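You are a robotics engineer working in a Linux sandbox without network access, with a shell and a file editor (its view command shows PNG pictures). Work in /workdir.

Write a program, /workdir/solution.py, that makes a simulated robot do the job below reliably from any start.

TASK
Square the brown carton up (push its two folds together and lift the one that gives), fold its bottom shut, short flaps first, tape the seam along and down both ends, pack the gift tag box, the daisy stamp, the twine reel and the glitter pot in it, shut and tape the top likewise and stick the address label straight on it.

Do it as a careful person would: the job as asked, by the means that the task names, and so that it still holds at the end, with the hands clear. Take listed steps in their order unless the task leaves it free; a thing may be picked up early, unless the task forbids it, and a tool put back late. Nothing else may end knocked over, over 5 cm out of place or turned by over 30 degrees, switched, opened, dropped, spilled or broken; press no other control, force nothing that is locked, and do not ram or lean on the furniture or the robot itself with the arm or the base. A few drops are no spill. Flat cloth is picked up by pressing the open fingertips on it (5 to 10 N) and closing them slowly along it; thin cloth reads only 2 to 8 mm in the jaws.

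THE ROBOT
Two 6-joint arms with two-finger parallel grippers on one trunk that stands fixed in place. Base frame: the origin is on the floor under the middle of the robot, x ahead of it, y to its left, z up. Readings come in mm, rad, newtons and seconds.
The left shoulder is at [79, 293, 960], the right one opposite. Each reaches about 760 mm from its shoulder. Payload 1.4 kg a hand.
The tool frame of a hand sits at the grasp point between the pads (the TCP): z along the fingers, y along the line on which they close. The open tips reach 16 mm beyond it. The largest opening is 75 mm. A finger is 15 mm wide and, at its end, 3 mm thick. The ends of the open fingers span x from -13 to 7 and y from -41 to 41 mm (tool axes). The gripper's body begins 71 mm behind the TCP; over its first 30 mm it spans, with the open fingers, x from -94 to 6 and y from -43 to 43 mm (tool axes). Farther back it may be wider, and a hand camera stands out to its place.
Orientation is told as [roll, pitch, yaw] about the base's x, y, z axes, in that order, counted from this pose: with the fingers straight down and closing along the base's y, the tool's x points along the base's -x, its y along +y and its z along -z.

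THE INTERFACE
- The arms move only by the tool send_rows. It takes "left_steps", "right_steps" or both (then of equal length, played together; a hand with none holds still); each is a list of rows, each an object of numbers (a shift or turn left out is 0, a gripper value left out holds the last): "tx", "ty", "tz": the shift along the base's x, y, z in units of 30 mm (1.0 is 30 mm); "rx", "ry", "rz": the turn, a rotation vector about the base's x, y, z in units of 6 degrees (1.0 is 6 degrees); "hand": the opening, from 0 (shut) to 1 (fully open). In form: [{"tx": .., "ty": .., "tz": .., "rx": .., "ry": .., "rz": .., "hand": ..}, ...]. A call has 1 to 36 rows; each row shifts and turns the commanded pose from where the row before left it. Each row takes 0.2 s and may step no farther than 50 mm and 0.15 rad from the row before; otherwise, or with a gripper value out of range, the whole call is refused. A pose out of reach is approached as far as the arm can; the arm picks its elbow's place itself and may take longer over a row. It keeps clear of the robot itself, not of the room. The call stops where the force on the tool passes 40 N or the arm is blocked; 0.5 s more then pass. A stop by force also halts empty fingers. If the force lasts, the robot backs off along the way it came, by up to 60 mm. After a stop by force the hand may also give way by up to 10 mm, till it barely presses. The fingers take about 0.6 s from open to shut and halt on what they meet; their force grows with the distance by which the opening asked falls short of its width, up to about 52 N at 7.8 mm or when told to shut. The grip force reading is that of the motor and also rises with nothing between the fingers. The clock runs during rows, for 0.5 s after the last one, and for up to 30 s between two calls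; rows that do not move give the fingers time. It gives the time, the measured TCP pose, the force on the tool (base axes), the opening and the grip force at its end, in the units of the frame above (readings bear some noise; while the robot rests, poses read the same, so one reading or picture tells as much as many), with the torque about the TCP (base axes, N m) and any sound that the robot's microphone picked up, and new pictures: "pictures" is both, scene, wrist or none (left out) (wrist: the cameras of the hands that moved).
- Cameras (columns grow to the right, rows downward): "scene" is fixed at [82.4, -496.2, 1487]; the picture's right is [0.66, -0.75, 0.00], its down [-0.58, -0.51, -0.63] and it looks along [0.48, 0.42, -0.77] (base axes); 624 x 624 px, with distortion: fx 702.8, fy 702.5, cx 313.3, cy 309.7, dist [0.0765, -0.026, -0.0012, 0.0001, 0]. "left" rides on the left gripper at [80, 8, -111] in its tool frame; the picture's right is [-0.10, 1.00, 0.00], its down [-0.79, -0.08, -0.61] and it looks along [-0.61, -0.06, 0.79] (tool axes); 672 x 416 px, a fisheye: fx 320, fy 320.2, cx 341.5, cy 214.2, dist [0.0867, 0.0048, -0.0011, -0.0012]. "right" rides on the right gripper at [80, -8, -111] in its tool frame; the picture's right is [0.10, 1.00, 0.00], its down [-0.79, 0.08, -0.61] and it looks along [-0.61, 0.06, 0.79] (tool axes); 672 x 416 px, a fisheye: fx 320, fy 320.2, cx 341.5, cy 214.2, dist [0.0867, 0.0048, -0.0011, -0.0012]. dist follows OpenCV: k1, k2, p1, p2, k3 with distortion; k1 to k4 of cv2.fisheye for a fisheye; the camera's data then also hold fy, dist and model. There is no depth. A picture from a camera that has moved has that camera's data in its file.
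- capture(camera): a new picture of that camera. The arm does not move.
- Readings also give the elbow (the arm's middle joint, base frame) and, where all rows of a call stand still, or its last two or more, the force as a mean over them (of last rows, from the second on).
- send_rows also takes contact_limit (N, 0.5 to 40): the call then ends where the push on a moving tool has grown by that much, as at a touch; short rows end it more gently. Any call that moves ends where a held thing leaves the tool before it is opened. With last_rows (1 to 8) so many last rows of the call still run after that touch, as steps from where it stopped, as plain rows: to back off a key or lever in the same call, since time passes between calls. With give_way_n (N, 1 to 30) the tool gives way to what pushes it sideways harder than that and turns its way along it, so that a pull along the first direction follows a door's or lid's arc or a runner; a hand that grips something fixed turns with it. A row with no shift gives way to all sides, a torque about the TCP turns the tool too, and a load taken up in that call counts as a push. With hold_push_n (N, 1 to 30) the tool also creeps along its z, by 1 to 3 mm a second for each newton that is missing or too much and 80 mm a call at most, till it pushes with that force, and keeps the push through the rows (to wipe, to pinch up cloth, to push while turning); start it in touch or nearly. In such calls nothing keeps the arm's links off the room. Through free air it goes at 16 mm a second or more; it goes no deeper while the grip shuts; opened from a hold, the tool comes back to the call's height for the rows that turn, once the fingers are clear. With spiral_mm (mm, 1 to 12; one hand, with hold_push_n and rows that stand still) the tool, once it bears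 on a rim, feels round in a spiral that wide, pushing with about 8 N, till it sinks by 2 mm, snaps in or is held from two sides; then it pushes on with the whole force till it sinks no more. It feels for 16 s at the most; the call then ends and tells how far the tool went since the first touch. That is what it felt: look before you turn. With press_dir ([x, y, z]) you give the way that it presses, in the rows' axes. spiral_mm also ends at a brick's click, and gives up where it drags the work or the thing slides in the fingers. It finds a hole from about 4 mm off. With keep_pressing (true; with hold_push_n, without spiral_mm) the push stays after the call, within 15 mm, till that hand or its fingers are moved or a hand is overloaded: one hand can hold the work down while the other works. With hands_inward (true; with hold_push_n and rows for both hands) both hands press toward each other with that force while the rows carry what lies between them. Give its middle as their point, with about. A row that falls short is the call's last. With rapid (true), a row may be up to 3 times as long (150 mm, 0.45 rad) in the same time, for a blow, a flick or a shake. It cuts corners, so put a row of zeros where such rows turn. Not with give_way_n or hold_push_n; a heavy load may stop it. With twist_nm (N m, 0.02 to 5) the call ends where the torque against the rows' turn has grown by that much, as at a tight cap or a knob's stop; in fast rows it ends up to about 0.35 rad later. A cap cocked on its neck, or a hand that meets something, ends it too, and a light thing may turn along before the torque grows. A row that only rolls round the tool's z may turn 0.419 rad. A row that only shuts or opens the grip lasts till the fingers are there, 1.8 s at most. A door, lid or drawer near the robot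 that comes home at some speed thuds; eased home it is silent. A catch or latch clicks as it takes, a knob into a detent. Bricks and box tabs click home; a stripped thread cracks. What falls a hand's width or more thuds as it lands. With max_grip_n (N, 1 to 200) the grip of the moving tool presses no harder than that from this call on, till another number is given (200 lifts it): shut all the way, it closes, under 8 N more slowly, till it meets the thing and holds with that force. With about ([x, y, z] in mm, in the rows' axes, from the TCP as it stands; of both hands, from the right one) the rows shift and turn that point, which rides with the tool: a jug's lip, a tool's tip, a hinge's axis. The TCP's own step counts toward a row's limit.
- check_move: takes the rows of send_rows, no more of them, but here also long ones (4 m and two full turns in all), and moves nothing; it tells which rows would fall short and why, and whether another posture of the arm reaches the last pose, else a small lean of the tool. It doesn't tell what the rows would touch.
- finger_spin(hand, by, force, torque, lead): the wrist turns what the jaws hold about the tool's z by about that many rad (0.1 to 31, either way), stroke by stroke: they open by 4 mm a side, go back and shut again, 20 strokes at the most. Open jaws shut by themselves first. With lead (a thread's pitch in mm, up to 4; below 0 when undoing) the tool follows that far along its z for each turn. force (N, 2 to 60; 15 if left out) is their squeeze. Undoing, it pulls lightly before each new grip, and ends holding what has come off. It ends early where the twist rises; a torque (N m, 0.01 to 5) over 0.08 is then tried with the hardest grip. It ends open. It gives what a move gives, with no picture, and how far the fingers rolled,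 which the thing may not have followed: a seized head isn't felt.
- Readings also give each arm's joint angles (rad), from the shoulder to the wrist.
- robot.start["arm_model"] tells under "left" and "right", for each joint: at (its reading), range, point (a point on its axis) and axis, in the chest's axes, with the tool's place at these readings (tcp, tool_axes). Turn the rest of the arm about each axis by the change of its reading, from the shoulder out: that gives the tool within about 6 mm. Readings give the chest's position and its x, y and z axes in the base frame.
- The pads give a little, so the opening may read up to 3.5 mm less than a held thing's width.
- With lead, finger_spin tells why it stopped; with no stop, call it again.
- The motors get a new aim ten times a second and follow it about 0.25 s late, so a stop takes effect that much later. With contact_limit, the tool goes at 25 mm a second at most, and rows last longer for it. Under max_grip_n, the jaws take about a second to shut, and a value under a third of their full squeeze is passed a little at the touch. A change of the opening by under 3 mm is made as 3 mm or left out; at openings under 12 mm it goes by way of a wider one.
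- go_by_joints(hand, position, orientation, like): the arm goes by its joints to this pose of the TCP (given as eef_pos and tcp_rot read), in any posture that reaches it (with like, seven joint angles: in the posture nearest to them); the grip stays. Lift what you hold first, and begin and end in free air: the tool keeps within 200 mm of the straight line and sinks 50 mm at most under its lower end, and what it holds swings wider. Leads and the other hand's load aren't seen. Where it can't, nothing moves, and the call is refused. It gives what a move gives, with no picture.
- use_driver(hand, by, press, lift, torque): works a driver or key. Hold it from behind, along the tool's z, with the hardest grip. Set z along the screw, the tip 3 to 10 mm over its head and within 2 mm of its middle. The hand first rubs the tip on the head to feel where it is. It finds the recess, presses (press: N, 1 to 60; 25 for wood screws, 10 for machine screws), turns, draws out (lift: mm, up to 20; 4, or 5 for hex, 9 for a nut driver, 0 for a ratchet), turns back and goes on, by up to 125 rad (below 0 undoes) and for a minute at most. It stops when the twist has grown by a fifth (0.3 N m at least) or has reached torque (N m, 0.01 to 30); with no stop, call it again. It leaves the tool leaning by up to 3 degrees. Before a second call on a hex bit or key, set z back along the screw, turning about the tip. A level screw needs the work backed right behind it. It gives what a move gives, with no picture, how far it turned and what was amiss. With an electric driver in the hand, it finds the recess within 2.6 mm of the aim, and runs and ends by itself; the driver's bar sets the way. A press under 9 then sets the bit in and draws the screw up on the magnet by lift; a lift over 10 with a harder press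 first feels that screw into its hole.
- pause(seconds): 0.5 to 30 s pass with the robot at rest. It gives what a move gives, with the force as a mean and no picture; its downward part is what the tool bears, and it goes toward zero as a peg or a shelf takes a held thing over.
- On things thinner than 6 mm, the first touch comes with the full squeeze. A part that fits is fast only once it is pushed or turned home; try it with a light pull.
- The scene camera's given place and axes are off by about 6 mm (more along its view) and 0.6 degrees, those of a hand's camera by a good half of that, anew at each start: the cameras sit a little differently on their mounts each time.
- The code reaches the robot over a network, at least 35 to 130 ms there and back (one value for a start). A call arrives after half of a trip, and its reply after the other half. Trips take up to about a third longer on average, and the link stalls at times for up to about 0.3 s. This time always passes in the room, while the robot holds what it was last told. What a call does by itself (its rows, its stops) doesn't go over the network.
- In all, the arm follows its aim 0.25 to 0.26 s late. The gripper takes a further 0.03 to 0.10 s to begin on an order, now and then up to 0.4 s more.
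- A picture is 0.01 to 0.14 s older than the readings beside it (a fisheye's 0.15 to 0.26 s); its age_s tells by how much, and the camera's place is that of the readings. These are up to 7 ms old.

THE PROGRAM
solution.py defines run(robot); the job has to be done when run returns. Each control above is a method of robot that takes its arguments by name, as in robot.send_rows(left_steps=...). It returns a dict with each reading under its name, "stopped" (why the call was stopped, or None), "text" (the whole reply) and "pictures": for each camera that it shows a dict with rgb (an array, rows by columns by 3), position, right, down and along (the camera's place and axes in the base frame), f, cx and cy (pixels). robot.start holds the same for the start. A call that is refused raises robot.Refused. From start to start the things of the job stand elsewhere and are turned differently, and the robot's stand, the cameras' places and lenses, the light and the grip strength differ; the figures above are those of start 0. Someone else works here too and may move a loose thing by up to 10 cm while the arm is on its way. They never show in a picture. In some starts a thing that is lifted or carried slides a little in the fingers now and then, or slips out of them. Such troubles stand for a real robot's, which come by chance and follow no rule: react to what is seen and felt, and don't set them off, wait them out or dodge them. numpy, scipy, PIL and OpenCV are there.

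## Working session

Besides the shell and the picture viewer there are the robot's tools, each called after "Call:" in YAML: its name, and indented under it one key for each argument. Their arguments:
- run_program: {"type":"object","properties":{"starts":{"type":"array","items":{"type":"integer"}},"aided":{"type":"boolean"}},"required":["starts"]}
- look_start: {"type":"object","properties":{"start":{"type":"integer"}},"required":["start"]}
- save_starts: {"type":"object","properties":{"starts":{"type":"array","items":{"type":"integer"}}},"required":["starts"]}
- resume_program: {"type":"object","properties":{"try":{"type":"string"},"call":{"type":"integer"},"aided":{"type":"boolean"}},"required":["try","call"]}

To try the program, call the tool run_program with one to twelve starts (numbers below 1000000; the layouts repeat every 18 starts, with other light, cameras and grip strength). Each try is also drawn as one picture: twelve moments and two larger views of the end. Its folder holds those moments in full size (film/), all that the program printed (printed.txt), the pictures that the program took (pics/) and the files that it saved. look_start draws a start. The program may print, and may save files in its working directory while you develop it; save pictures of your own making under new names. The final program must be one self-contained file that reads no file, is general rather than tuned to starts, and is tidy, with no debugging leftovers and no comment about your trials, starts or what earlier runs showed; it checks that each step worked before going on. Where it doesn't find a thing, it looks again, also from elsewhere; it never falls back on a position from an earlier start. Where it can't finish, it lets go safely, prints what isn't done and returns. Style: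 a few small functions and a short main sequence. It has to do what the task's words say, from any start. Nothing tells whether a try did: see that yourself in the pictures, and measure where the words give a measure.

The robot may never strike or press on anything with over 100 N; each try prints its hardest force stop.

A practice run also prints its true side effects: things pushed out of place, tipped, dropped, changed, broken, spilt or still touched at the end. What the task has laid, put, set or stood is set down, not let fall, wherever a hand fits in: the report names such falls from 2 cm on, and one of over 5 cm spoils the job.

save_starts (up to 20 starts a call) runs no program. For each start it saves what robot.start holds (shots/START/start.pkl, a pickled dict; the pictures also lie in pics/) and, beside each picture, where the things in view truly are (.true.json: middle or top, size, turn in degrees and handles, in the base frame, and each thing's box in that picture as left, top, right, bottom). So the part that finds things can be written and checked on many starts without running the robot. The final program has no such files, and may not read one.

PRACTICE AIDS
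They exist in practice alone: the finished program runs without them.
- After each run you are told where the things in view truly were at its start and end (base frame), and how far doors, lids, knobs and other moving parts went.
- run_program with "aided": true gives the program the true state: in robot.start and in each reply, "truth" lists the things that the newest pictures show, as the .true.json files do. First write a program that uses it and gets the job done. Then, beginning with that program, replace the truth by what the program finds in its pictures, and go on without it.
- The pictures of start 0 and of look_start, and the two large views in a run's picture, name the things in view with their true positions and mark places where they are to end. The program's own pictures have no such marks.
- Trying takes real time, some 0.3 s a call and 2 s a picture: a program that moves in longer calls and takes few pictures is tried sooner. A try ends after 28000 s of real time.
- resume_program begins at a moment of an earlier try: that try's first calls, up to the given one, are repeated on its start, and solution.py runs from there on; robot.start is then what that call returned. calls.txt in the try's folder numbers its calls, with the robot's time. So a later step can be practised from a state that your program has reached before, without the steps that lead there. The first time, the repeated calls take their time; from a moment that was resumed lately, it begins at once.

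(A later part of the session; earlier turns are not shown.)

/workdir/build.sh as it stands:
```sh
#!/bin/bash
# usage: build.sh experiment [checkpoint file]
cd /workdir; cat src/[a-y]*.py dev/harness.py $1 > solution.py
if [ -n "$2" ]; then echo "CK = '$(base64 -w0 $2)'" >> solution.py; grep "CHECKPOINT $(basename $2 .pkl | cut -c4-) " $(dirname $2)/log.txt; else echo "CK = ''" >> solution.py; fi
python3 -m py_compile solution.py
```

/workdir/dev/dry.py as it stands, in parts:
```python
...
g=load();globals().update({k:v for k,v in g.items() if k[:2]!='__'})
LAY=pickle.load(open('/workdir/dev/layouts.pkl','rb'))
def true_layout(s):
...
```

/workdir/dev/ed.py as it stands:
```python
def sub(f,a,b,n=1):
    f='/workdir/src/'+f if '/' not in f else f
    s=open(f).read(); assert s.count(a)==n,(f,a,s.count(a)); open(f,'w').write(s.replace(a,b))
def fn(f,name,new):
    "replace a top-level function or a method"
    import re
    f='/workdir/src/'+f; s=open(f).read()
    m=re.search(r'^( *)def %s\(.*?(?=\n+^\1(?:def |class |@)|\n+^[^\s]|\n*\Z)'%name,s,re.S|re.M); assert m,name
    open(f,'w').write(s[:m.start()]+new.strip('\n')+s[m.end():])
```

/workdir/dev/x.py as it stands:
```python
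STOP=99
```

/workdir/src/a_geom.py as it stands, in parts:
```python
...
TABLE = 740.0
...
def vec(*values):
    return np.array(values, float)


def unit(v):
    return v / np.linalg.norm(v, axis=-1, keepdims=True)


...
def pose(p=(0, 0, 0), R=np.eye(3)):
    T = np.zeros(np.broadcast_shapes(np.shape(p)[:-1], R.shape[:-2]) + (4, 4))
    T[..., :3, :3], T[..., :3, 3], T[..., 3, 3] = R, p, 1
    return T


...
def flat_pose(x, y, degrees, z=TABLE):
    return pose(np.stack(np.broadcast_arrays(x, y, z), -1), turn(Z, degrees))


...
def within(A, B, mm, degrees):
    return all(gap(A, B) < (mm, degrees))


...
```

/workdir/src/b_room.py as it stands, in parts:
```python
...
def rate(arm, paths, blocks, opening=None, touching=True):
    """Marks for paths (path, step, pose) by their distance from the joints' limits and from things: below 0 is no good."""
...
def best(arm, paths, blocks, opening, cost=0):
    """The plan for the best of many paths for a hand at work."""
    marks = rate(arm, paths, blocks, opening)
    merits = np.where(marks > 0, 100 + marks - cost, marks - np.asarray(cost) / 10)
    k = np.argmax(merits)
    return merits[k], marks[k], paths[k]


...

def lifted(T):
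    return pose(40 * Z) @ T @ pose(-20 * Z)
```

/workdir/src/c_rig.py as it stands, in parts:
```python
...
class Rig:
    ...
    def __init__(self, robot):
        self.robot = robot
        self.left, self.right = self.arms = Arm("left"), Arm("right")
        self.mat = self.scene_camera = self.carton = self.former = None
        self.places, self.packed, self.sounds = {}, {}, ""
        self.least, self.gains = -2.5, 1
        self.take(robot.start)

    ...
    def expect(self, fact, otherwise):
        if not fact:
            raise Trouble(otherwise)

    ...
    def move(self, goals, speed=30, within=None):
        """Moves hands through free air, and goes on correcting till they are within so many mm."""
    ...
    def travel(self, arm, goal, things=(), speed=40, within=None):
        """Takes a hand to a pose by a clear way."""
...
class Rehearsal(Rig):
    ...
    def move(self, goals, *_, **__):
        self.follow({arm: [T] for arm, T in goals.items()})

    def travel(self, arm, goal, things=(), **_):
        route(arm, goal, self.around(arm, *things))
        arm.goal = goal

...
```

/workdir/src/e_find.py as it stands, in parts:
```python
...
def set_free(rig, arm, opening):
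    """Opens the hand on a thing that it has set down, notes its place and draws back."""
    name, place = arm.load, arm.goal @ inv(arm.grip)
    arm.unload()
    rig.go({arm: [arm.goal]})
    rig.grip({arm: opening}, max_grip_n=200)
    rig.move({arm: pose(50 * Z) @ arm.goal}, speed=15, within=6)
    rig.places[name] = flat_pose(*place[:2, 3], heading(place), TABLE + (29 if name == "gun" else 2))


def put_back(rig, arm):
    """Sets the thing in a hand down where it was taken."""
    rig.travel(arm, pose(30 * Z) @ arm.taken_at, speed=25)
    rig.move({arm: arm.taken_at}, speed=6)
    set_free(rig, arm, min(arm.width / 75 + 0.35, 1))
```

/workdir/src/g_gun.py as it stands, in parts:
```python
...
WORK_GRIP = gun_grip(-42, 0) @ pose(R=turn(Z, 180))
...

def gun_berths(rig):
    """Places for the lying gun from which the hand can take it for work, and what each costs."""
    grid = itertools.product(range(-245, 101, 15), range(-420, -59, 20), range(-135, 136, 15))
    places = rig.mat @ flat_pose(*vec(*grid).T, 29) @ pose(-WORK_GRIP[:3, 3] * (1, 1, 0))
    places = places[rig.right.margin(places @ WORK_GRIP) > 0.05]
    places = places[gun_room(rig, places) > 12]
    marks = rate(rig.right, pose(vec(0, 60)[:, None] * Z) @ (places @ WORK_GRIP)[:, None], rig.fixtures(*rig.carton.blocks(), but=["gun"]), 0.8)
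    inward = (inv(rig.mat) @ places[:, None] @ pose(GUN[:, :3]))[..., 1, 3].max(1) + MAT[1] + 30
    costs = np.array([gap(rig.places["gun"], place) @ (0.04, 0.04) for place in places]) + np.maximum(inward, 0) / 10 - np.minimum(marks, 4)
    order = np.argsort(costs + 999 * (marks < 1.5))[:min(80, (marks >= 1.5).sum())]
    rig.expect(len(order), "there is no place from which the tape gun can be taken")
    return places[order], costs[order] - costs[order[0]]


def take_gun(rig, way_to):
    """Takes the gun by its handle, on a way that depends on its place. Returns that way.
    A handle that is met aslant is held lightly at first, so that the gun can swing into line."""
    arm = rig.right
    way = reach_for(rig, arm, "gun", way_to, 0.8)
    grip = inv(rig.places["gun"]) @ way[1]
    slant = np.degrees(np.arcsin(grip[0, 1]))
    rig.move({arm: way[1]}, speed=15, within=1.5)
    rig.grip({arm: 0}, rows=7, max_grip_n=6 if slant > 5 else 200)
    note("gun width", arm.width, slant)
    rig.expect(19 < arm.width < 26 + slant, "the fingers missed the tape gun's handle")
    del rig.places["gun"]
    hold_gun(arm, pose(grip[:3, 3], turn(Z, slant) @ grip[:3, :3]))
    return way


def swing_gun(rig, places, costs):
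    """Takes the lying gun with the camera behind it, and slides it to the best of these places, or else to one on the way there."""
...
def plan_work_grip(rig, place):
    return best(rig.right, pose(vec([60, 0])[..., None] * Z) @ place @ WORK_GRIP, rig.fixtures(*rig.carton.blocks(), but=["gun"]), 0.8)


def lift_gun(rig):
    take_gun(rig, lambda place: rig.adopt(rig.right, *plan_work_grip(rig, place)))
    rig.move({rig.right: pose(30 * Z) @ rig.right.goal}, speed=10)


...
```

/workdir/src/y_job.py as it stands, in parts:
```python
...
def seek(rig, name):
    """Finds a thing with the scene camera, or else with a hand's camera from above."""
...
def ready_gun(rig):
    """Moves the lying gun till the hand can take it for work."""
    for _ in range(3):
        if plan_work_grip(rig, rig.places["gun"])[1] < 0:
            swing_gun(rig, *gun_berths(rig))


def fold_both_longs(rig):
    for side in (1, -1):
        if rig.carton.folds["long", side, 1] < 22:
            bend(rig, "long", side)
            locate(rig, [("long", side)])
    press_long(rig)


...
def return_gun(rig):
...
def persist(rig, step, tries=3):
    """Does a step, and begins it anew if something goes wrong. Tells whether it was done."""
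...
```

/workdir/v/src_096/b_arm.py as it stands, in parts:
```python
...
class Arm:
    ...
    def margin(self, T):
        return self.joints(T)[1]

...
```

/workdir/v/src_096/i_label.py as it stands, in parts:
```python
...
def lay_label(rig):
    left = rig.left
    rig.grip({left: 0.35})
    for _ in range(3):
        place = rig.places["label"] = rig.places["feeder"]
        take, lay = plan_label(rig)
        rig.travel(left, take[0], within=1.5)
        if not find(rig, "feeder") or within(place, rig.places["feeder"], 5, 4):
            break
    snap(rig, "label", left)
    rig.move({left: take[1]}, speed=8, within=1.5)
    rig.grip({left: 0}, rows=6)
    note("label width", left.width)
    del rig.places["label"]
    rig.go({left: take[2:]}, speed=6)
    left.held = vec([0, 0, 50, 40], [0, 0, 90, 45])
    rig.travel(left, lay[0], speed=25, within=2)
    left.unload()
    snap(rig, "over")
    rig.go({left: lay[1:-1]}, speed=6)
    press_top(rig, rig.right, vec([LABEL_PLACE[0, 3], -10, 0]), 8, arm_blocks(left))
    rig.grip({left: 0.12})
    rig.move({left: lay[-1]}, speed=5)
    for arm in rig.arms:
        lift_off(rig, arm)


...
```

```bash
cd /workdir && cat src/y_job.py src/z_run.py dev/harness.py; cat dev/d1.py dev/vv.sh
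```

```text
# ---------------------------------------------------------------- the job

def spots(rig, ideal, heading_at, height, outline=box(-78, 78, -108, 108), footing=vec([-70, 0], [0, -102], [0, 102]), count=14):
    """Free places for the carton with its footing on the table, unlike each other, those nearest to an ideal place and heading first."""
    places = apply(rig.mat, [(x, y, 0) for x in range(-190, 101, 10) for y in range(-150, 201, 10)])
    turns = vec(0, -12, 12, -24, 24)
    poses = pose(places[:, None], turn(Z, vec(*map(heading_at, places))[:, None] + turns)).reshape(-1, 4, 4)
    rim = np.concatenate([np.linspace(a, b, 6, endpoint=False) for a, b in zip(outline, np.roll(outline, 1, 0))])
    rim, feet = (points @ np.swapaxes(poses[:, :3, :2], 1, 2) + poses[:, None, :3, 3] + 15 * Z for points in (rim, footing))
    free = (apply(inv(rig.mat), feet)[..., 0].min(1) > TABLE_EDGE + 15) & (distances(rim, rig.fixtures(but=["table"])).min(1) > 25)
    costs = (np.linalg.norm(places[:, :2] - ideal, axis=1)[:, None] / 40 + np.abs(turns) / 12).ravel()
    chosen = []
    for T in poses[free][np.argsort(costs[free])]:
        if len(chosen) < count and not any(within(T, other, 35, 10) for other in chosen):
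            chosen.append(T)
    return [pose(height * Z) @ T for T in chosen]


def near_arm(rig):
    return min(rig.arms, key=lambda arm: np.linalg.norm(arm.base - apply(rig.mat, -150 * X)))


def squaring_spots(rig):
    return spots(rig, (400, -80), lambda place: np.mean([arm.bearing(place) for arm in rig.arms]) + 20, HALF[2] + FLAP)


def standing_spots(rig):
    return [T @ pose(R=turn(Z, -rig.carton.shear / 3)) for T in squaring_spots(rig)]


def survey(rig):
    """Finds the things of the job, with the arms out of the way."""
    mat = rig.mat
    rig.places = {"table": mat, "room": mat, "trunk": np.eye(4), "leaflet": mat @ pose(160 * X, turn(Y, 42)),
                  "gun": mat @ pose((0, -320, 29)), "feeder": mat @ pose((70, 310, 75)), "tray": mat @ pose((-105, 320, 0))}
    rig.rest(*rig.arms)
    rig.places["leaflet"] = find_leaflet(rig.look(), mat)
    for name in ("gun", "feeder", "tray", *GOODS):
        rig.places.setdefault(name, rig.places["tray"] @ pose(4 * Z, turn(Z, 90)))
        seek(rig, name)
    rig.places["label"], rig.gun_home = rig.places["feeder"], rig.places["gun"]
    rig.carton = lying(mat @ pose((-55, 60, 0)), FLAT)


def seek(rig, name):
    """Finds a thing with the scene camera, or else with a hand's camera from above."""
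    if not find(rig, name):
        poses = pose(rig.places[name][:3, 3], DOWNWARD) @ pose((30, 0, -160))
        arm, plan = rig.either({arm: best(arm, poses[:, None], rig.around(arm), 1, 20 * DOWNWARD[:, 2, 2]) for arm in rig.arms})
        rig.travel(arm, plan[0])
        rig.expect(find(rig, name, arm), f"the {name} was not found")
        rig.rest(arm)


def lay_out(rig):
    """Draws the flat carton to a place where the hands can open it, unless it lies in one."""
    def trial(rig, front):
        rig.carton = lying(front, FLAT)
        open_up(rig)
        stand_up(rig, standing_spots(rig)[0])

    others = [T @ pose(75 * Y) for T in spots(rig, (410, -210), lambda _: heading(rig.mat) / 3, 0, box(-127, 127, -180, 180), vec([-30, -35], [-60, 180]))]
    for _ in range(3):
        front = underside(rig.carton)
        goal = rehearsed(rig, [front] + others, trial, 0.1)
        if within(front, goal, 12, 4):
            break
        drag_flat(rig, goal)
        locate(rig)
        others = [goal]


def erect(rig):
    locate(rig, shears=UNSQUARED)
    if not rig.carton.stands() and rig.carton.shear < -62:
        if rig.carton.shear < -80:
            lay_out(rig)
        open_up(rig)
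        locate(rig, shears=UNSQUARED)
        rig.expect(rig.carton.shear > -62, "the carton did not open")


def stand(rig):
    erect(rig)
    if not rig.carton.stands():
        stand_up(rig, rehearsed(rig, standing_spots(rig), stand_up))
        locate(rig, shears=UNSQUARED[1:])
        rig.expect(rig.carton.stands(), "the carton fell back")


def fold_both_shorts(rig):
    """Folds the short flaps that are still up, the far hand's first."""
    for side in (near_arm(rig).sign, -near_arm(rig).sign):
        if rig.carton.folds["short", side, 1] < 20 and not rig.packed:
            bend(rig, "short", side)
            locate(rig, [("short", side)])
        if rig.carton.folds["short", side, 1] < 76:
            fold_short(rig, side)
            locate(rig, [("short", side)])
            rig.expect(rig.carton.folds["short", side, 1] >= 76, "a short flap sprang back")


def square_up(rig):
    locate(rig, shears=[rig.carton.shear + more for more in (0, -12, 12)])
    if abs(rig.carton.shear) > 5:
        square(rig, rehearsed(rig, squaring_spots(rig), square))
        locate(rig, shears=range(-24, 17, 8))
        rig.expect(abs(rig.carton.shear) < 5, "the carton did not stay square")


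def fold_shorts(rig):
    def trial(rig, spot):
        shift(rig, spot)
        fold_both_shorts(rig)

    locate(rig)
    arm = near_arm(rig)
    options = spots(rig, (400, -80 * arm.sign), lambda place: arm.bearing(place) - 20 * arm.sign, rig.carton.T[2, 3] - TABLE)
    shift(rig, rehearsed(rig, [rig.carton.T] * within(rig.carton.T, options[0], 80, 30) + options, trial, 0.5))
    fold_both_shorts(rig)


def ready_gun(rig):
    """Moves the lying gun till the hand can take it for work."""
    for _ in range(3):
        if plan_work_grip(rig, rig.places["gun"])[1] < 0:
            swing_gun(rig, *gun_berths(rig))


def fold_both_longs(rig):
    for side in (1, -1):
        if rig.carton.folds["long", side, 1] < 22:
            bend(rig, "long", side)
            locate(rig, [("long", side)])
    press_long(rig)


def run_tape(rig):
    lift_gun(rig)
    tape(rig)
    put_back(rig, rig.right)
    rig.rest(rig.right)


def fold_longs(rig):
    def trial(rig, spot):
        shift(rig, spot)
        fold_both_longs(rig)
        ready_gun(rig)
        run_tape(rig)
        if rig.packed:
            lay_label(rig)

    locate(rig)
    if min(rig.carton.folds["long", side, 1] for side in (1, -1)) < 20:
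        shift(rig, rehearsed(rig, spots(rig, (455, -120), lambda place: rig.right.bearing(place) + 27, rig.carton.T[2, 3] - TABLE), trial, 0.8))
    fold_both_longs(rig)
    locate(rig, [("long", 1), ("long", -1)])
    rig.expect(min(rig.carton.folds["long", side, 1] for side in (1, -1)) > 40, "a long flap sprang back")


def taped(rig):
    """Whether the seam shows tape from end to end."""
    view = rig.look()
    seam = view.sample(np.float32(coloured(view, (15, 45), (0.62, 1))), apply(rig.carton.T, [[(x, y, TOP) for x in (-10, 10)] for y in range(-95, 96, 10)]))
    note("taped", seam.mean())
    return seam.mean() > 0.7


def tape_end(rig):
    ready_gun(rig)
    locate(rig)
    run_tape(rig)
    locate(rig)
    rig.expect(rig.robot is None or taped(rig), "the tape does not cover the seam")


def upright(rig, spot):
    stand_up(rig, flat_pose(*spot[:2, 3], heading(spot), TABLE + TOP))


def turn_over(rig):
    def trial(rig, spot):
        tip_over(rig, spot)
        upright(rig, spot)

    locate(rig)
    if rig.carton.folds["long", 1, 1] > 45:
        rig.turning_spot = rehearsed(rig, spots(rig, (470, -90), lambda place: rig.right.bearing(place) + 42, 78, box(-60, 135, -108, 108), vec([-55, 0], [0, -102], [0, 102])), trial, 0.5)
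        tip_over(rig, rig.turning_spot)
        locate(rig)
    if not rig.carton.stands():
        upright(rig, rig.turning_spot)
        locate(rig)
    rig.expect(rig.carton.stands() and rig.carton.folds["long", 1, 1] < 45, "the carton did not turn over")


def pack_goods(rig):
    def trial(rig, spot):
        shift(rig, spot)
        for name in [name for name in GOODS if name not in rig.packed]:
            pack(rig, near_arm(rig), name)

    arm = near_arm(rig)
    locate(rig)
    if not rig.packed:
        shift(rig, rehearsed(rig, spots(rig, (425, -215 * arm.sign), arm.bearing, TOP), trial, 0.8))
    for name in [name for name in GOODS if name not in rig.packed]:
        locate(rig)
        find(rig, name)
        pack(rig, arm, name)


def return_gun(rig):
    seek(rig, "gun")
    offsets = vec(*itertools.product((0, -15, -28, 15), (0, -15, 15), (0, -10, -18, 10)))
    for _ in range(3):
        if not within(rig.places["gun"], rig.gun_home, 40, 24):
            swing_gun(rig, rig.gun_home @ flat_pose(*offsets.T, 0), np.abs(offsets).sum(1) / 5)
    rig.expect(within(rig.places["gun"], rig.gun_home, 40, 24), "the tape gun is not back in its place")


def stick_label(rig):
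    locate(rig)
    seek(rig, "feeder")
    lay_label(rig)
    locate(rig)
    rig.places["label"] = rig.carton.T @ LABEL_PLACE
    rig.expect(find(rig, "label", reach=60), "the label is not on the carton")
    note("label at", apply(inv(rig.carton.T), rig.places["label"][:3, 3]), heading(inv(rig.carton.T) @ rig.places["label"]))
    smooth_down(rig, rig.places.pop("label"))
    snap(rig, "labelled")


STEPS = [("measure the cameras and arms", calibrate), ("find the things", survey), ("open the carton", erect), ("stand it up", stand),
         ("square it", square_up), ("fold the bottom's short flaps", fold_shorts),
         ("fold the bottom's long flaps", fold_longs), ("tape the bottom", tape_end), ("turn the carton over", turn_over),
         ("pack the goods", pack_goods), ("fold the top's short flaps", fold_shorts), ("fold the top's long flaps", fold_longs),
         ("tape the top", tape_end), ("stick the label on", stick_label), ("put the tape gun back", return_gun)]


def withdraw(rig):
    """Sets down what the hands hold, lets go and takes the arms out of the way."""
    for arm in rig.arms:
        try:
            arm.accept()
            if arm.load and arm.width > 10:
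                put_back(rig, arm)
            elif arm.load:
                rig.places[arm.load] = pose((arm.goal - arm.taken_at)[:3, 3] * (1, 1, 0)) @ arm.taken_at @ inv(arm.grip)
            arm.unload()
            rig.grip({arm: min(arm.width / 75 + 0.3, 1)}, max_grip_n=200)
            if rig.places:
                rig.move({arm: lifted(arm.goal)}, speed=15)
                rig.rest(arm)
        except Trouble as trouble:
            print(f"The {arm.side} arm could not withdraw: {trouble}.")


def persist(rig, step, tries=3):
    """Does a step, and begins it anew if something goes wrong. Tells whether it was done."""
    for _ in range(tries):
        try:
            step(rig)
            return True
        except Trouble as trouble:
            print(f"Trouble: {trouble}.")
            troubled(rig, trouble)
            withdraw(rig)
    return False


def run(robot):
    rig = Rig(robot)
    for k, (_, step) in enumerate(STEPS):
        if not persist(rig, step):
            print("Not done:", ", ".join(words for words, _ in STEPS[k:]) + ".")
            return
    print("The carton is packed, taped and labelled.")


# ---- development harness
import pickle, json, os, time, traceback, sys, types, base64
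np.set_printoptions(precision=1, suppress=True, linewidth=200)
MOD = sys.modules['job'] = types.ModuleType('job')
for _n, _c in list(globals().items()):
    if isinstance(_c, type) and _c.__module__ == __name__:
        _c.__module__ = 'job'; setattr(MOD, _n, _c)
class Counted:
    def __init__(self, robot, n=0):
        self._r, self.n, self.start, self.Refused, self.last, self.t = robot, n, robot.start, robot.Refused, robot.start, 0
    def __getattr__(self, name):
        f = getattr(self._r, name)
        def g(**kw):
            self.n += 1
            r = f(**kw)
            self.last = r; self.t = r.get('t', self.t)
            with open('trace.txt', 'a') as o:
                o.write(f"{self.n} t={self.t} {name} {[(k, len(v) if 'steps' in k else v) for k, v in kw.items()]} {where()} stopped={r.get('stopped')} " + ' '.join(f"{s[0].upper()} {r.get(s+'_eef_pos')} F{r.get(s+'_wrist_force')} w{r.get(s+'_gripper_width')}" for s in ('left', 'right') if s+'_steps' in kw) + ' ' + ' | '.join(l for l in r['text'].split('\n') if not any(l.startswith(w) for w in ('t:', 'left_', 'right_', 'chest', 'left joints allow', 'right joints allow', 'taken'))) + '\n')
            if 'truth' in r:
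                with open('truth.pkl', 'ab') as o: pickle.dump((self.n, self.t, r['truth']), o)
            return r
        return g
def where():
    f, names = sys._getframe(2), []
    while f and f.f_code.co_name not in ('persist', 'run'):
        if f.f_code.co_name not in ('play', 'follow', 'go', 'g', 'note', '<lambda>', '<dictcomp>', '<listcomp>', 'adopt', 'choose', 'either'): names.append(f.f_code.co_name)
        f = f.f_back
    return '/'.join(names[::-1])
ROBOT, DEPTH, T0 = [None], [0], time.time()
def note(*a):
    if DEPTH[0] and a[0] != 'rehearsed': return
    if a and isinstance(a[0], str) and a[0] in ('plan', 'STOPPED'): a = (*a, where())
    with open('log.txt', 'a') as o:
        print(f'[{ROBOT[0].n}]', *a, file=o)
_rehearsed = rehearsed
def rehearsed(*a, **k):
    DEPTH[0] += 1
    try: return _rehearsed(*a, **k)
    finally: DEPTH[0] -= 1
def real(f):
    def g(rig, *a, **k):
        if rig.robot is not None:
            try: return f(rig, *a, **k)
            except Exception: note('HOOK FAILED', traceback.format_exc())
    return g
_take = Rig.take
def take(rig, reply):
    _take(rig, reply)
    try:
        for a in rig.arms:
            t = a.load and {t['name']: t for t in reply.get('truth', [])}.get(TRUE.get(a.load, a.load))
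            if t:
                with open('held.pkl', 'ab') as o: pickle.dump((rig.robot.n, a.load, a.now(), a.grip, a.width, t), o)
    except Exception: pass
Rig.take = take
def checkpoint(rig, name):
    r, rig.robot = rig.robot, None
    reply, rig.reply = rig.reply, None
    pickle.dump((r.n, rig), open(f'ck_{name}.pkl', 'wb'))
    rig.robot, rig.reply = r, reply
    note('CHECKPOINT', name, 't', r.t, 'real %.0f cpu %.0f' % (time.time() - T0, time.process_time()))
def begin(robot):
    if not CK:
        ROBOT[0] = Counted(robot)
        return Rig(ROBOT[0])
    n, rig = pickle.loads(base64.b64decode(CK))
    rig.robot = ROBOT[0] = Counted(robot, n)
    fresh = Rig(ROBOT[0])
    for k, v in vars(fresh).items(): vars(rig).setdefault(k, v)
    for a in rig.arms:
        for k, v in vars(fresh.left).items(): vars(a).setdefault(k, v)
    rig.take(rig.robot.pause(seconds=0.5))
    return rig
def things(rig):
    return {t['name'].replace('brown carton ', ''): t for t in rig.robot.last.get('truth', [])}
def angles_of(T):
    return ' '.join(f"{''.join(w[0] for w in n.split()[:2])}{t['now']:.0f}" for n, t in sorted(T.items(), key=lambda i: i[0].split()[1:]) if 'now' in t and abs(t['now']) > 2 and n not in ('right wall', 'back wall'))
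def keep(rig, view, name, **more):
    d = dict(vars(view)); d['rgb'] = cv2.imencode('.png', view.rgb[..., ::-1])[1]; d['clear'] = cv2.imencode('.png', np.uint8(view.clear * 255))[1]
    pickle.dump(dict(view=d, truth=things(rig), carton=rig.carton, places=rig.places, arms={a.side: (a.now(), a.q, a.width) for a in rig.arms}, **more), open(f'v_{rig.robot.n:04d}_{name}.pkl', 'wb'))
@real
def snap(rig, name, arm=None):
    if SNAPS or name == 'trouble':
        keep(rig, rig.look(arm), name)
    brief(rig, name)
@real
def brief(rig, *more):
    T = things(rig); c = T.get('brown carton')
    note('   ', *([vec(*c['centre']), c['yaw'], c['tilt']] if c else []), angles_of(T), *more)
@real
def gunlog(rig):
    R = rig.right; G = inv(rig.carton.T) @ R.now() @ inv(R.grip)
    brief(rig, 'roller', apply(G, ROLLER), 'th %.0f' % (np.degrees(np.arctan2(G[2, 0], G[1, 0])) % 360), 'F', R.force, rig.sounds[-60:].replace('heard:', ''))
TRUE = {'gun': 'blue tape gun', 'feeder': 'address label', 'label': 'address label', 'tray': 'picking tray'}
@real
def noted(rig, name, view, place, score):
    t = things(rig).get(TRUE.get(name, name))
    keep(rig, view, 'find_' + name.split()[-1], thing=name, place=place, score=score)
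    note('find', name, 'hand' if view.fisheye else 'scene', 'score %.2f' % score, 'moved', gap(rig.places[name], place), *(['err', place[:2, 3] - t['centre'][:2], '%.1f' % wrap(heading(place) - t['yaw'], 90)] if t else []))
@real
def located(rig, view, seen):
    T = things(rig); c = T.get('brown carton')
    keep(rig, view, 'carton', seen=seen)
    errs = []
    if c:
        errs = ['err', min([seen.wall('long', s)[:3, 3] - c['centre'] for s in (1, -1)], key=np.linalg.norm), '%.1f' % wrap(np.degrees(np.arctan2(seen.T[1, 1], seen.T[0, 1])) - c['yaw'], 180), 'tilt', c['tilt']]
    note('located', seen.T[:3, 3], 'shear %.1f' % seen.shear, 'moved', gap(rig.carton.T, seen.T), *errs, 'flaps', vec(*[seen.folds[k, s, 1] for k, s in PANELS]), angles_of(T))
@real
def troubled(rig, trouble):
    note('TROUBLE', trouble, '/'.join(f.name for f in traceback.extract_tb(trouble.__traceback__)))
    snap(rig, 'trouble')
    rig.troubles = vars(rig).get('troubles', 0) + 1
    if rig.troubles > MOST_TROUBLES: raise SystemExit
def drive(robot):
    rig = begin(robot)
    try:
        for k, (words, step) in enumerate(STEPS):
            if vars(rig).get('stage', 0) <= k <= STOP:
                rig.stage = k
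                checkpoint(rig, str(k)); note('=====', words)
                if not persist(rig, step):
                    note('GAVE UP', words); print('GAVE UP', k, words); return
                rig.stage = k + 1
        checkpoint(rig, str(rig.stage)); note('ALL DONE'); print('done up to', rig.stage)
    except SystemExit: print('exit at', rig.stage)
    except Exception:
        note('CRASH', traceback.format_exc()); print('CRASH', rig.stage, traceback.format_exc()[-300:])
run, STOP, SNAPS, MOST_TROUBLES = drive, 99, True, 4
from dry import *
def job(rig,s):
    first,last=int(os.environ.get('FROM',2)),int(os.environ.get('TO',99))
    if first>2: vars(rig).update(pickle.load(open(f'/tmp/dry_{s}_{first}.pkl','rb')))
    for k,(words,fn) in enumerate(STEPS):
        if first<=k<=last:
            pickle.dump(vars(rig),open(f'/tmp/dry_{s}_{k}.pkl','wb'))
            LOG.append(f'|{k}{fn.__name__}');t=time.time()
            if VERB[0]: print('  ',words)
            fn(rig)
            LOG.append(fmt(inv(rig.mat)@rig.places['gun'] if 'gun' in fn.__name__ else rig.carton.T)*(k in(4,6,7,9,10,11,12))+('t%.0f'%(time.time()-t))*(time.time()-t>20))
    pickle.dump(vars(rig),open(f'/tmp/dry_{s}_{last+1}.pkl','wb'))
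main(job)
FROM=$2 TO=${3:-$2} OMP_NUM_THREADS=1 python3 d1.py $1 v | sed 's/ \+/ /g; s/(trial) //; s/^ //' | awk '{if ($3=="left"||$3=="right") printf "%s %s%s; ", ($1=="either"||$1=="choose")?$2:$1, substr($3,1,1), $5; else printf "%s; ", $0; if ($NF<-2.5 || $1=="NOWAY") print ""}' | cut -c1-${W:-500}
```

```bash
cd /workdir && cp -r src v/src_100 && cat dev/dry.py | head -80 && python3 - <<'E'
import sys
sys.path.insert(0,'/workdir/dev')
from ed import *
sub('b_room.py','''def lifted(T):''','''def above(arm, T, height):
    """Poses so much higher, leaning outward as far as the wrist needs."""
    out = T[..., :3, 3] - arm.base
    leans = Rotation.from_rotvec((np.radians([0, 5, 10, 15])[:, None] * unit(np.cross(out, Z))[..., None, :]).reshape(-1, 3)).as_matrix()
    poses = pose(T[..., None, :3, 3] + height * Z, leans.reshape(T.shape[:-2] + (4, 3, 3)) @ T[..., None, :3, :3])
    least = np.minimum(arm.margin(poses), 0.11).argmax(-1)
    return np.take_along_axis(poses, least[..., None, None, None], -3)[..., 0, :, :]


def lifted(T):''')
sub('e_find.py','rig.move({arm: pose(50 * Z) @ arm.goal}, speed=15, within=6)','rig.move({arm: above(arm, arm.goal, 50)}, speed=15, within=6)')
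sub('e_find.py','rig.travel(arm, pose(30 * Z) @ arm.taken_at, speed=25)','rig.travel(arm, above(arm, arm.taken_at, 30), speed=25)')
sub('g_gun.py','''def gun_berths(rig):''','''def down_to_work_grip(rig, places):
    grips = places @ WORK_GRIP
    return np.stack([above(rig.right, grips, 60), grips], -3)


def gun_berths(rig):''')
sub('g_gun.py','''rate(rig.right, pose(vec(0, 60)[:, None] * Z) @ (places @ WORK_GRIP)[:, None], rig''','''rate(rig.right, down_to_work_grip(rig, places), rig''')
sub('g_gun.py','''best(rig.right, pose(vec([60, 0])[..., None] * Z) @ place @ WORK_GRIP, rig''','''best(rig.right, down_to_work_grip(rig, place[None]), rig''')
sub('g_gun.py','''rig.move({rig.right: pose(30 * Z) @ rig.right.goal}, speed=10)''','''rig.move({rig.right: above(rig.right, rig.right.goal, 30)}, speed=10)''')
sub('g_gun.py','''    del rig.places["gun"]
''','''    rig.homes.setdefault("gun", rig.places.pop("gun"))
''')
sub('c_rig.py','self.places, self.packed, self.sounds = {}, {}, ""','self.places, self.homes, self.packed, self.sounds = {}, {}, {}, ""')
sub('y_job.py','rig.places["label"], rig.gun_home = rig.places["feeder"], rig.places["gun"]','rig.places["label"] = rig.places["feeder"]')
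fn('y_job.py','return_gun','''def return_gun(rig):
    seek(rig, "gun")
    home, offsets = rig.homes["gun"], vec(*itertools.product((0, -15, -28, 15), (0, -15, 15), (0, -10, -18, 10)))
    for _ in range(3):
        if not within(rig.places["gun"], home, 40, 24):
            swing_gun(rig, home @ flat_pose(*offsets.T, 0), np.abs(offsets).sum(1) / 5)
    rig.expect(within(rig.places["gun"], home, 40, 24), "the tape gun is not back in its place")
''')
sub('y_job.py','''        fold_both_longs(rig)
        ready_gun(rig)
''','''        ready_gun(rig)
        fold_both_longs(rig)
''')
sub('y_job.py','''rig.carton.T[2, 3] - TABLE), trial, 0.8))
    fold_both_longs(rig)''','''rig.carton.T[2, 3] - TABLE, count=30), trial, 0.8))
    ready_gun(rig)
    fold_both_longs(rig)''')
sub('y_job.py','tries=3','tries=4')
sub('z_run.py','''".")
            return''','''".")
            if rig.homes and step is not return_gun:
                persist(rig, return_gun, 1)
            return''')
E
cat src/z_run.py; ./build.sh dev/x.py; cd dev; (FROM=2 OMP_NUM_THREADS=1 timeout 500 python3 d1.py 0,1 2>&1 | cut -c1-1500)
```

```text
"""Kinematic rehearsal of the job's steps in all layouts."""
from common import *
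import time,traceback
g=load();globals().update({k:v for k,v in g.items() if k[:2]!='__'})
LAY=pickle.load(open('/workdir/dev/layouts.pkl','rb'))
def true_layout(s):
    d=dict(LAY[s]);t=truth(s)
    mat=d['mat']
    off=vec(-10,-2,0)
    def P(n,z,dy=90):
        return flat_pose(*(vec(*t[n]['centre'])+off)[:2],heading(mat)+wrap(t[n]['yaw']+dy-heading(mat),180),z)
    if 'address label' in t: d['label']=P('address label',815)
    else: d['label']=mat@pose((80,310,75))
    if 'picking tray' in t: d['tray']=P('picking tray',740)
    else: d['tray']=mat@pose((-100,320,0))
    return d
LOG=[];VERB=[False]
class Dry(Rehearsal):
    def adopt(s,arm,merit,mark,path):
        if s.top: LOG.append('%s%.0f'%(arm.side[0],mark)+'!'*int(mark<0))
        if VERB[0]: print('     ','' if s.top else '   (trial)',sys._getframe(1).f_code.co_name,sys._getframe(2).f_code.co_name,arm.side,'%.1f %.1f'%(merit,mark))
        return path if s.top else Rehearsal.adopt(s,arm,merit,mark,path)
    def expect(s,fact,words):
        if not fact and 'no place' in words: raise Trouble(words)
    def travel(s,arm,goal,things=(),**k):
        try: Rehearsal.travel(s,arm,goal,things)
        except Trouble:
            if VERB[0]: print('      NOWAY',arm.side,sys._getframe(1).f_code.co_name,sys._getframe(2).f_code.co_name)
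            if not s.top: raise
            LOG.append('NOWAY'+arm.side[0]+'!');arm.goal=goal
def trial(rig,least):
    t=Dry(rig,least);t.top=False;return t
def note(*a):
    if a[0]=='rehearsed': LOG.append('<%s:%s>'%(a[2][0] if a[2] else '',a[3]))
    if a[0]=='strength' and sys._getframe(1).f_locals['rig'].top: LOG.append('S%d/%d'%a[1:])
g['note']=note;g['Rehearsal']=trial
for n in ('snap','brief','gunlog','located','noted'): g[n]=lambda *a,**k:None
def setup(s):
    d=true_layout(s)
    rig=Dry.__new__(Dry);rig.robot=None;rig.top=True;rig.worst=99;rig.least=-2.5
    rig.left,rig.right=rig.arms=Arm('left'),Arm('right');rig.mat=mat=d['mat'];rig.scene_camera=pose(start(s)['pictures']['scene']['position']);rig.former=None;rig.packed={};rig.sounds=''
    for a in rig.arms: a.goal=a.aim=a.reading=pose((270,-a.sign*300,1010),turn(Y,-15)@DOWN);a.q=a.wanted=a.joints(a.goal)[0];a.width=40;a.force=np.zeros(3)
    rig.places={"table":mat,"room":mat,"trunk":np.eye(4),"leaflet":d['leaflet']@pose(-10*X,turn(Y,42)),"gun":d['gun'],"feeder":d['label'],"label":d['label'],"tray":d['tray']}
    rig.places.update({n:d['tray']@pose((x,y,4),turn(Z,90)) for n,(x,y) in zip(GOODS,((42,38),(-42,-42),(-42,42),(42,-47)))})
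    rig.gun_home=d['gun'];rig.carton=lying(flat_pose(*d['flat'][:2,3],heading(d['flat'])),FLAT)
    rig.rest(*rig.arms)
    return rig
Arm.accept=lambda s:None
def fmt(T): return '(%.0f,%.0f,%.0f)'%(T[0,3],T[1,3],heading(T))
def main(job):
    ss=[int(x) for x in sys.argv[1].split(',')] if len(sys.argv)>1 and sys.argv[1]!='all' else range(18)
    VERB[0]=len(sys.argv)>2 and sys.argv[2]=='v'
    def one(s):
        LOG.clear();rig=setup(s);t=time.time()
        try: job(rig,s)
        except Trouble as e: LOG.append('TROUBLE '+str(e))
        print(s,' '.join(LOG),'cpu%.0f'%(time.time()-t),flush=True)
    ss=list(ss)
    if len(ss)>1 and os.fork()==0:
        for s in ss[1::2]: one(s)
        os._exit(0)
    for s in (ss[::2] if len(ss)>1 else ss): one(s)
    if len(ss)>1: os.wait()


def run(robot):
    rig = Rig(robot)
    for k, (_, step) in enumerate(STEPS):
        if not persist(rig, step):
            print("Not done:", ", ".join(words for words, _ in STEPS[k:]) + ".")
            if rig.homes and step is not return_gun:
                persist(rig, return_gun, 1)
            return
    print("The carton is packed, taped and labelled.")
Traceback (most recent call last):
  File "/workdir/dev/d1.py", line 13, in <module>
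    main(job)
    ~~~~^^^^^
  File "/workdir/dev/dry.py", line 62, in main
    for s in (ss[::2] if len(ss)>1 else ss): one(s)
                                             ~~~^^^
  File "/workdir/dev/dry.py", line 55, in one
    try: job(rig,s)
         ~~~^^^^^^^
  File "/workdir/dev/d1.py", line 10, in job
    fn(rig)
    ~~^^^^^
  File "/workdir/src/y_job.py", line 158, in fold_longs
    shift(rig, rehearsed(rig, spots(rig, (455, -120), lambda place: rig.right.bearing(place) + 27, rig.carton.T[2, 3] - TABLE, count=30), trial, 0.8))
               ~~~~~~~~~^^^^^^^^^^^^^^^^^^^^^^^^^^^^^^^^^^^^^^^^^^^^^^^^^^^^^^^^^^^^^^^^^^^^^^^^^^^^^^^^^^^^^^^^^^^^^^^^^^^^^^^^^^^^^^^^^^^^^^^^^^^^^
  File "/workdir/src/c_rig.py", line 214, in rehearsed
    step(trial, option)
    ~~~~^^^^^^^^^^^^^^^
  File "/workdir/src/y_job.py", line 150, in trial
    ready_gun(rig)
    ~~~~~~~~~^^^^^
  File "/workdir/src/y_job.py", line 129, in ready_gun
    swing_gun(rig, *gun_berths(rig))
    ~~~~~~~~~^^^^^^^^^^^^^^^^^^^^^^^
  File "/workdir/src/g_gun.py", line 88, in swing_gun
    way = take_gun(rig, way_to)
  File "/workdir/src/g_gun.py", line 69, in take_gun
    rig.homes.setdefault("gun", rig.places.pop("gun"))
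    ^^^^^^^^^
AttributeError: 'Dry' object has no attribute 'homes'
Traceback (most recent call last):
  File "/workdir/dev/d1.py", line 13, in <module>
    main(job)
    ~~~~^^^^^
  File "/workdir/dev/dry.py", line 60, in main
    for s in ss[1::2]: one(s)
                       ~~~^^^
  File "/workdir/dev/dry.py", line 55, in one
    try: job(rig,s)
         ~~~^^^^^^^
  File "/workdir/dev/d1.py", line 10, in job
    fn(rig)
    ~~^^^^^
  File "/workdir/src/y_job.py", line 158, in fold_longs
    shift(rig, rehearsed(rig, spots(rig, (455, -120), lambda place: rig.right.bearing(place) + 27, rig.carton.T[2, 3] - TABLE, count=30), trial, 0.8))
               ~~~~~~~~~^^^^^^^^^^^^^^^^^^^^^^^^^^^^^^^^^^^^^^^^^^^^^^^^^^^^^^^^^^^^^^^^^^^^^^^^^^^^^^^^^^^^^^^^^^^^^^^^^^^^^^^^^^^^^^^^^^^^^^^^^^^^^
  File "/workdir/src/c_rig.py", line 214, in rehearsed
    step(trial, option)
    ~~~~^^^^^^^^^^^^^^^
  File "/workdir/src/y_job.py", line 150, in trial
    ready_gun(rig)
    ~~~~~~~~~^^^^^
  File "/workdir/src/y_job.py", line 129, in ready_gun
    swing_gun(rig, *gun_berths(rig))
    ~~~~~~~~~^^^^^^^^^^^^^^^^^^^^^^^
  File "/workdir/src/g_gun.py", line 88, in swing_gun
    way = take_gun(rig, way_to)
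  File "/workdir/src/g_gun.py", line 69, in take_gun
    rig.homes.setdefault("gun", rig.places.pop("gun"))
    ^^^^^^^^^
AttributeError: 'Dry' object has no attribute 'homes'
```

```bash
cd /workdir/dev && sed -i "s/rig.gun_home=d\['gun'\];/rig.homes={};/" dry.py && (FROM=2 OMP_NUM_THREADS=1 timeout 500 python3 d1.py 0,1 2>&1 | cut -c1-1500)
```

```text
0 |2erect <0:2.4> r6 l3 S19/26 r2  |3stand <0:4.8> l5  |4square_up <0:4.7> l5 r6 (401,-89,12) |5fold_shorts <0:0.6> r1 r9 l3 r1 l11 r3  |6fold_longs <0:1.2> l11 r8 l7 l1 l6 r7 (451,-119,52) |7tape_end r6 l5 r10 l6 r11 r10 l5 r9 r8 r9 r10 (451,-119,52) |8turn_over <0:2.8> r3 l4 l3  |9pack_goods <7:1.0> r10 r10 r4 l6 l6 r7 r3 l6 l6 r7 r1 l8 l8 r8 r1 l8 l8 r8 (421,-219,1)t43 |10fold_shorts <0:3.2> r10 r10 l3 l12 r3 (401,-89,12) |11fold_longs <1:2.1> l11 l5 l4 l6 r7 (481,-139,48) |12tape_end r6 l5 r9 l6 r11 r9 l5 r8 r2 r7 r8 (481,-139,48) |13stick_label l8 l5 r8 r7  |14return_gun r8  cpu87
1 |2erect <1:0.6> r8 <0:0.6> r6 l1 S21/25 r3  |3stand <0:3.5> r3  |4square_up <0:4.8> l5 r6 (400,-81,12) |5fold_shorts <0:0.6> r1 r9 l3 r1 l11 r3  |6fold_longs <2:1.0> l11 r8 l8 l1 l5 r7 (440,-161,47) |7tape_end r6 l6 r10 l6 r11 r10 l5 r9 r7 r8 r9 (440,-161,47) |8turn_over <0:2.7> r3 l5 l5  |9pack_goods <6:1.0> r10 r10 r4 l7 l7 r7 r3 l6 l6 r7 r1 l7 l7 r9 r1 r6 (421,-211,2)t35 |10fold_shorts <0:3.3> r10 r10 l3 l12 r4 (400,-81,13) |11fold_longs <12:-1.3> l11 r5 l3 l5 r7 (441,-201,42)t48 |12tape_end r6 l6 r9 l6 r10 r6 l5 r5 r-1! r3 r5 (441,-201,42) |13stick_label l8 l5 r7 r7  |14return_gun r8  cpu141
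```

```bash
cd /workdir && grep CHECKP runs/095_start6/log.txt runs/095_start11/log.txt | cut -c1-120; cat lg.sh; ls runs | tail -5; ls runs/095_start6 | head -20
```

```text
runs/095_start6/log.txt:[0] CHECKPOINT 0 t 0 real 0 cpu 1
runs/095_start6/log.txt:[56] CHECKPOINT 1 t 75.7 real 122 cpu 10
runs/095_start6/log.txt:[66] CHECKPOINT 2 t 82.4 real 140 cpu 12
runs/095_start6/log.txt:[84] CHECKPOINT 3 t 126.1 real 209 cpu 18
runs/095_start6/log.txt:[98] CHECKPOINT 4 t 160.5 real 257 cpu 21
runs/095_start6/log.txt:[114] CHECKPOINT 5 t 209.7 real 372 cpu 44
runs/095_start6/log.txt:[255] CHECKPOINT 6 t 474.0 real 781 cpu 71
runs/095_start6/log.txt:[273] CHECKPOINT 7 t 509.2 real 822 cpu 74
runs/095_start6/log.txt:[341] CHECKPOINT 8 t 634.4 real 1000 cpu 97
runs/095_start6/log.txt:[442] CHECKPOINT 9 t 796.0 real 1259 cpu 108
runs/095_start6/log.txt:[483] CHECKPOINT 10 t 873.9 real 1356 cpu 117
runs/095_start6/log.txt:[672] CHECKPOINT 11 t 1273.0 real 1769 cpu 169
runs/095_start6/log.txt:[757] CHECKPOINT 12 t 1422.6 real 1989 cpu 181
runs/095_start6/log.txt:[824] CHECKPOINT 13 t 1558.5 real 2172 cpu 211
runs/095_start6/log.txt:[914] CHECKPOINT 14 t 1710.3 real 2409 cpu 220
runs/095_start6/log.txt:[962] CHECKPOINT 15 t 1865.2 real 2616 cpu 226
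runs/095_start6/log.txt:[975] CHECKPOINT 16 t 1894.3 real 2650 cpu 227
runs/095_start11/log.txt:[0] CHECKPOINT 0 t 0 real 0 cpu 1
runs/095_start11/log.txt:[56] CHECKPOINT 1 t 72.1 real 126 cpu 10
runs/095_start11/log.txt:[66] CHECKPOINT 2 t 78.5 real 146 cpu 12
runs/095_start11/log.txt:[114] CHECKPOINT 3 t 179.3 real 302 cpu 26
runs/095_start11/log.txt:[129] CHECKPOINT 4 t 212.9 real 351 cpu 28
runs/095_start11/log.txt:[146] CHECKPOINT 5 t 256.1 real 456 cpu 45
runs/095_start11/log.txt:[272] CHECKPOINT 6 t 492.6 real 858 cpu 89
runs/095_start11/log.txt:[298] CHECKPOINT 7 t 545.1 real 920 cpu 94
runs/095_start11/log.txt:[371] CHECKPOINT 8 t 671.6 real 1097 cpu 118
runs/095_start11/log.txt:[473] CHECKPOINT 9 t 838.4 real 1376 cpu 129
runs/095_start11/log.txt:[515] CHECKPOINT 10 t 907.9 real 1465 cpu 134
runs/095_start11/log.txt:[733] CHECKPOINT 11 t 1360.3 real 1939 cpu 193
runs/095_start11/log.txt:[819] CHECKPOINT 12 t 1506.6 real 2169 cpu 208
runs/095_start11/log.txt:[890] CHECKPOINT 13 t 1632.2 real 2344 cpu 232
runs/095_start11/log.txt:[983] CHECKPOINT 14 t 1788.5 real 2600 cpu 243
runs/095_start11/log.txt:[1032] CHECKPOINT 15 t 1935.5 real 2811 cpu 248
runs/095_start11/log.txt:[1050] CHECKPOINT 16 t 1968.9 real 2849 cpu 249
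#!/bin/bash
# lg.sh RUN[:start] [from call] [to call]
r=${1%%:*}; s=${1#*:}; [ "$s" = "$1" ] && s='*'
if [ "$r" = last ]; then d=$(ls -dt /workdir/runs/*_start$s | head -1); else d=$(ls -d /workdir/runs/$(printf %03d $((10#$r)))_start$s | head -1); fi; echo $d
awk -v a=${2:-0} -v b=${3:-99999} -F'[][]' '/^\[/{n=$2+0} n>=a&&n<=b' $d/log.txt | sed 's/array//g; s/np.float64//g; s/  */ /g; s/\[ /[/g; s/\.0,/,/g; s/\. / /g; s/\.\]/]/g' | cut -c1-${W:-260}
096_start8
096_start9
097_start0
098_start1
099_start0
calls.txt
ck_0.pkl
ck_1.pkl
ck_10.pkl
ck_11.pkl
ck_12.pkl
ck_13.pkl
ck_14.pkl
ck_15.pkl
ck_16.pkl
ck_2.pkl
ck_3.pkl
ck_4.pkl
ck_5.pkl
ck_6.pkl
ck_7.pkl
ck_8.pkl
ck_9.pkl
film
film.png
```

```bash
cd /workdir && echo "STOP=99" > dev/x.py && ./build.sh dev/x.py && cd dev && cat > bg.sh <<'E'
#!/bin/bash
# bg.sh out layouts... : dry runs one after another
out=$1; shift; : > $out
for s in "$@"; do FROM=${FROM:-2} OMP_NUM_THREADS=1 nice -n 15 python3 d1.py $s >> $out 2>&1; done
E
chmod +x bg.sh; (nohup ./bg.sh /tmp/dry_a.txt 5 13 14 6 11 16 >/dev/null 2>&1 &); (sleep 120; free -m > /tmp/free.txt; ps aux --sort=-%cpu | head -8 | cut -c1-150 >> /tmp/free.txt) >/dev/null 2>&1 &
```

```text
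(no output)
```

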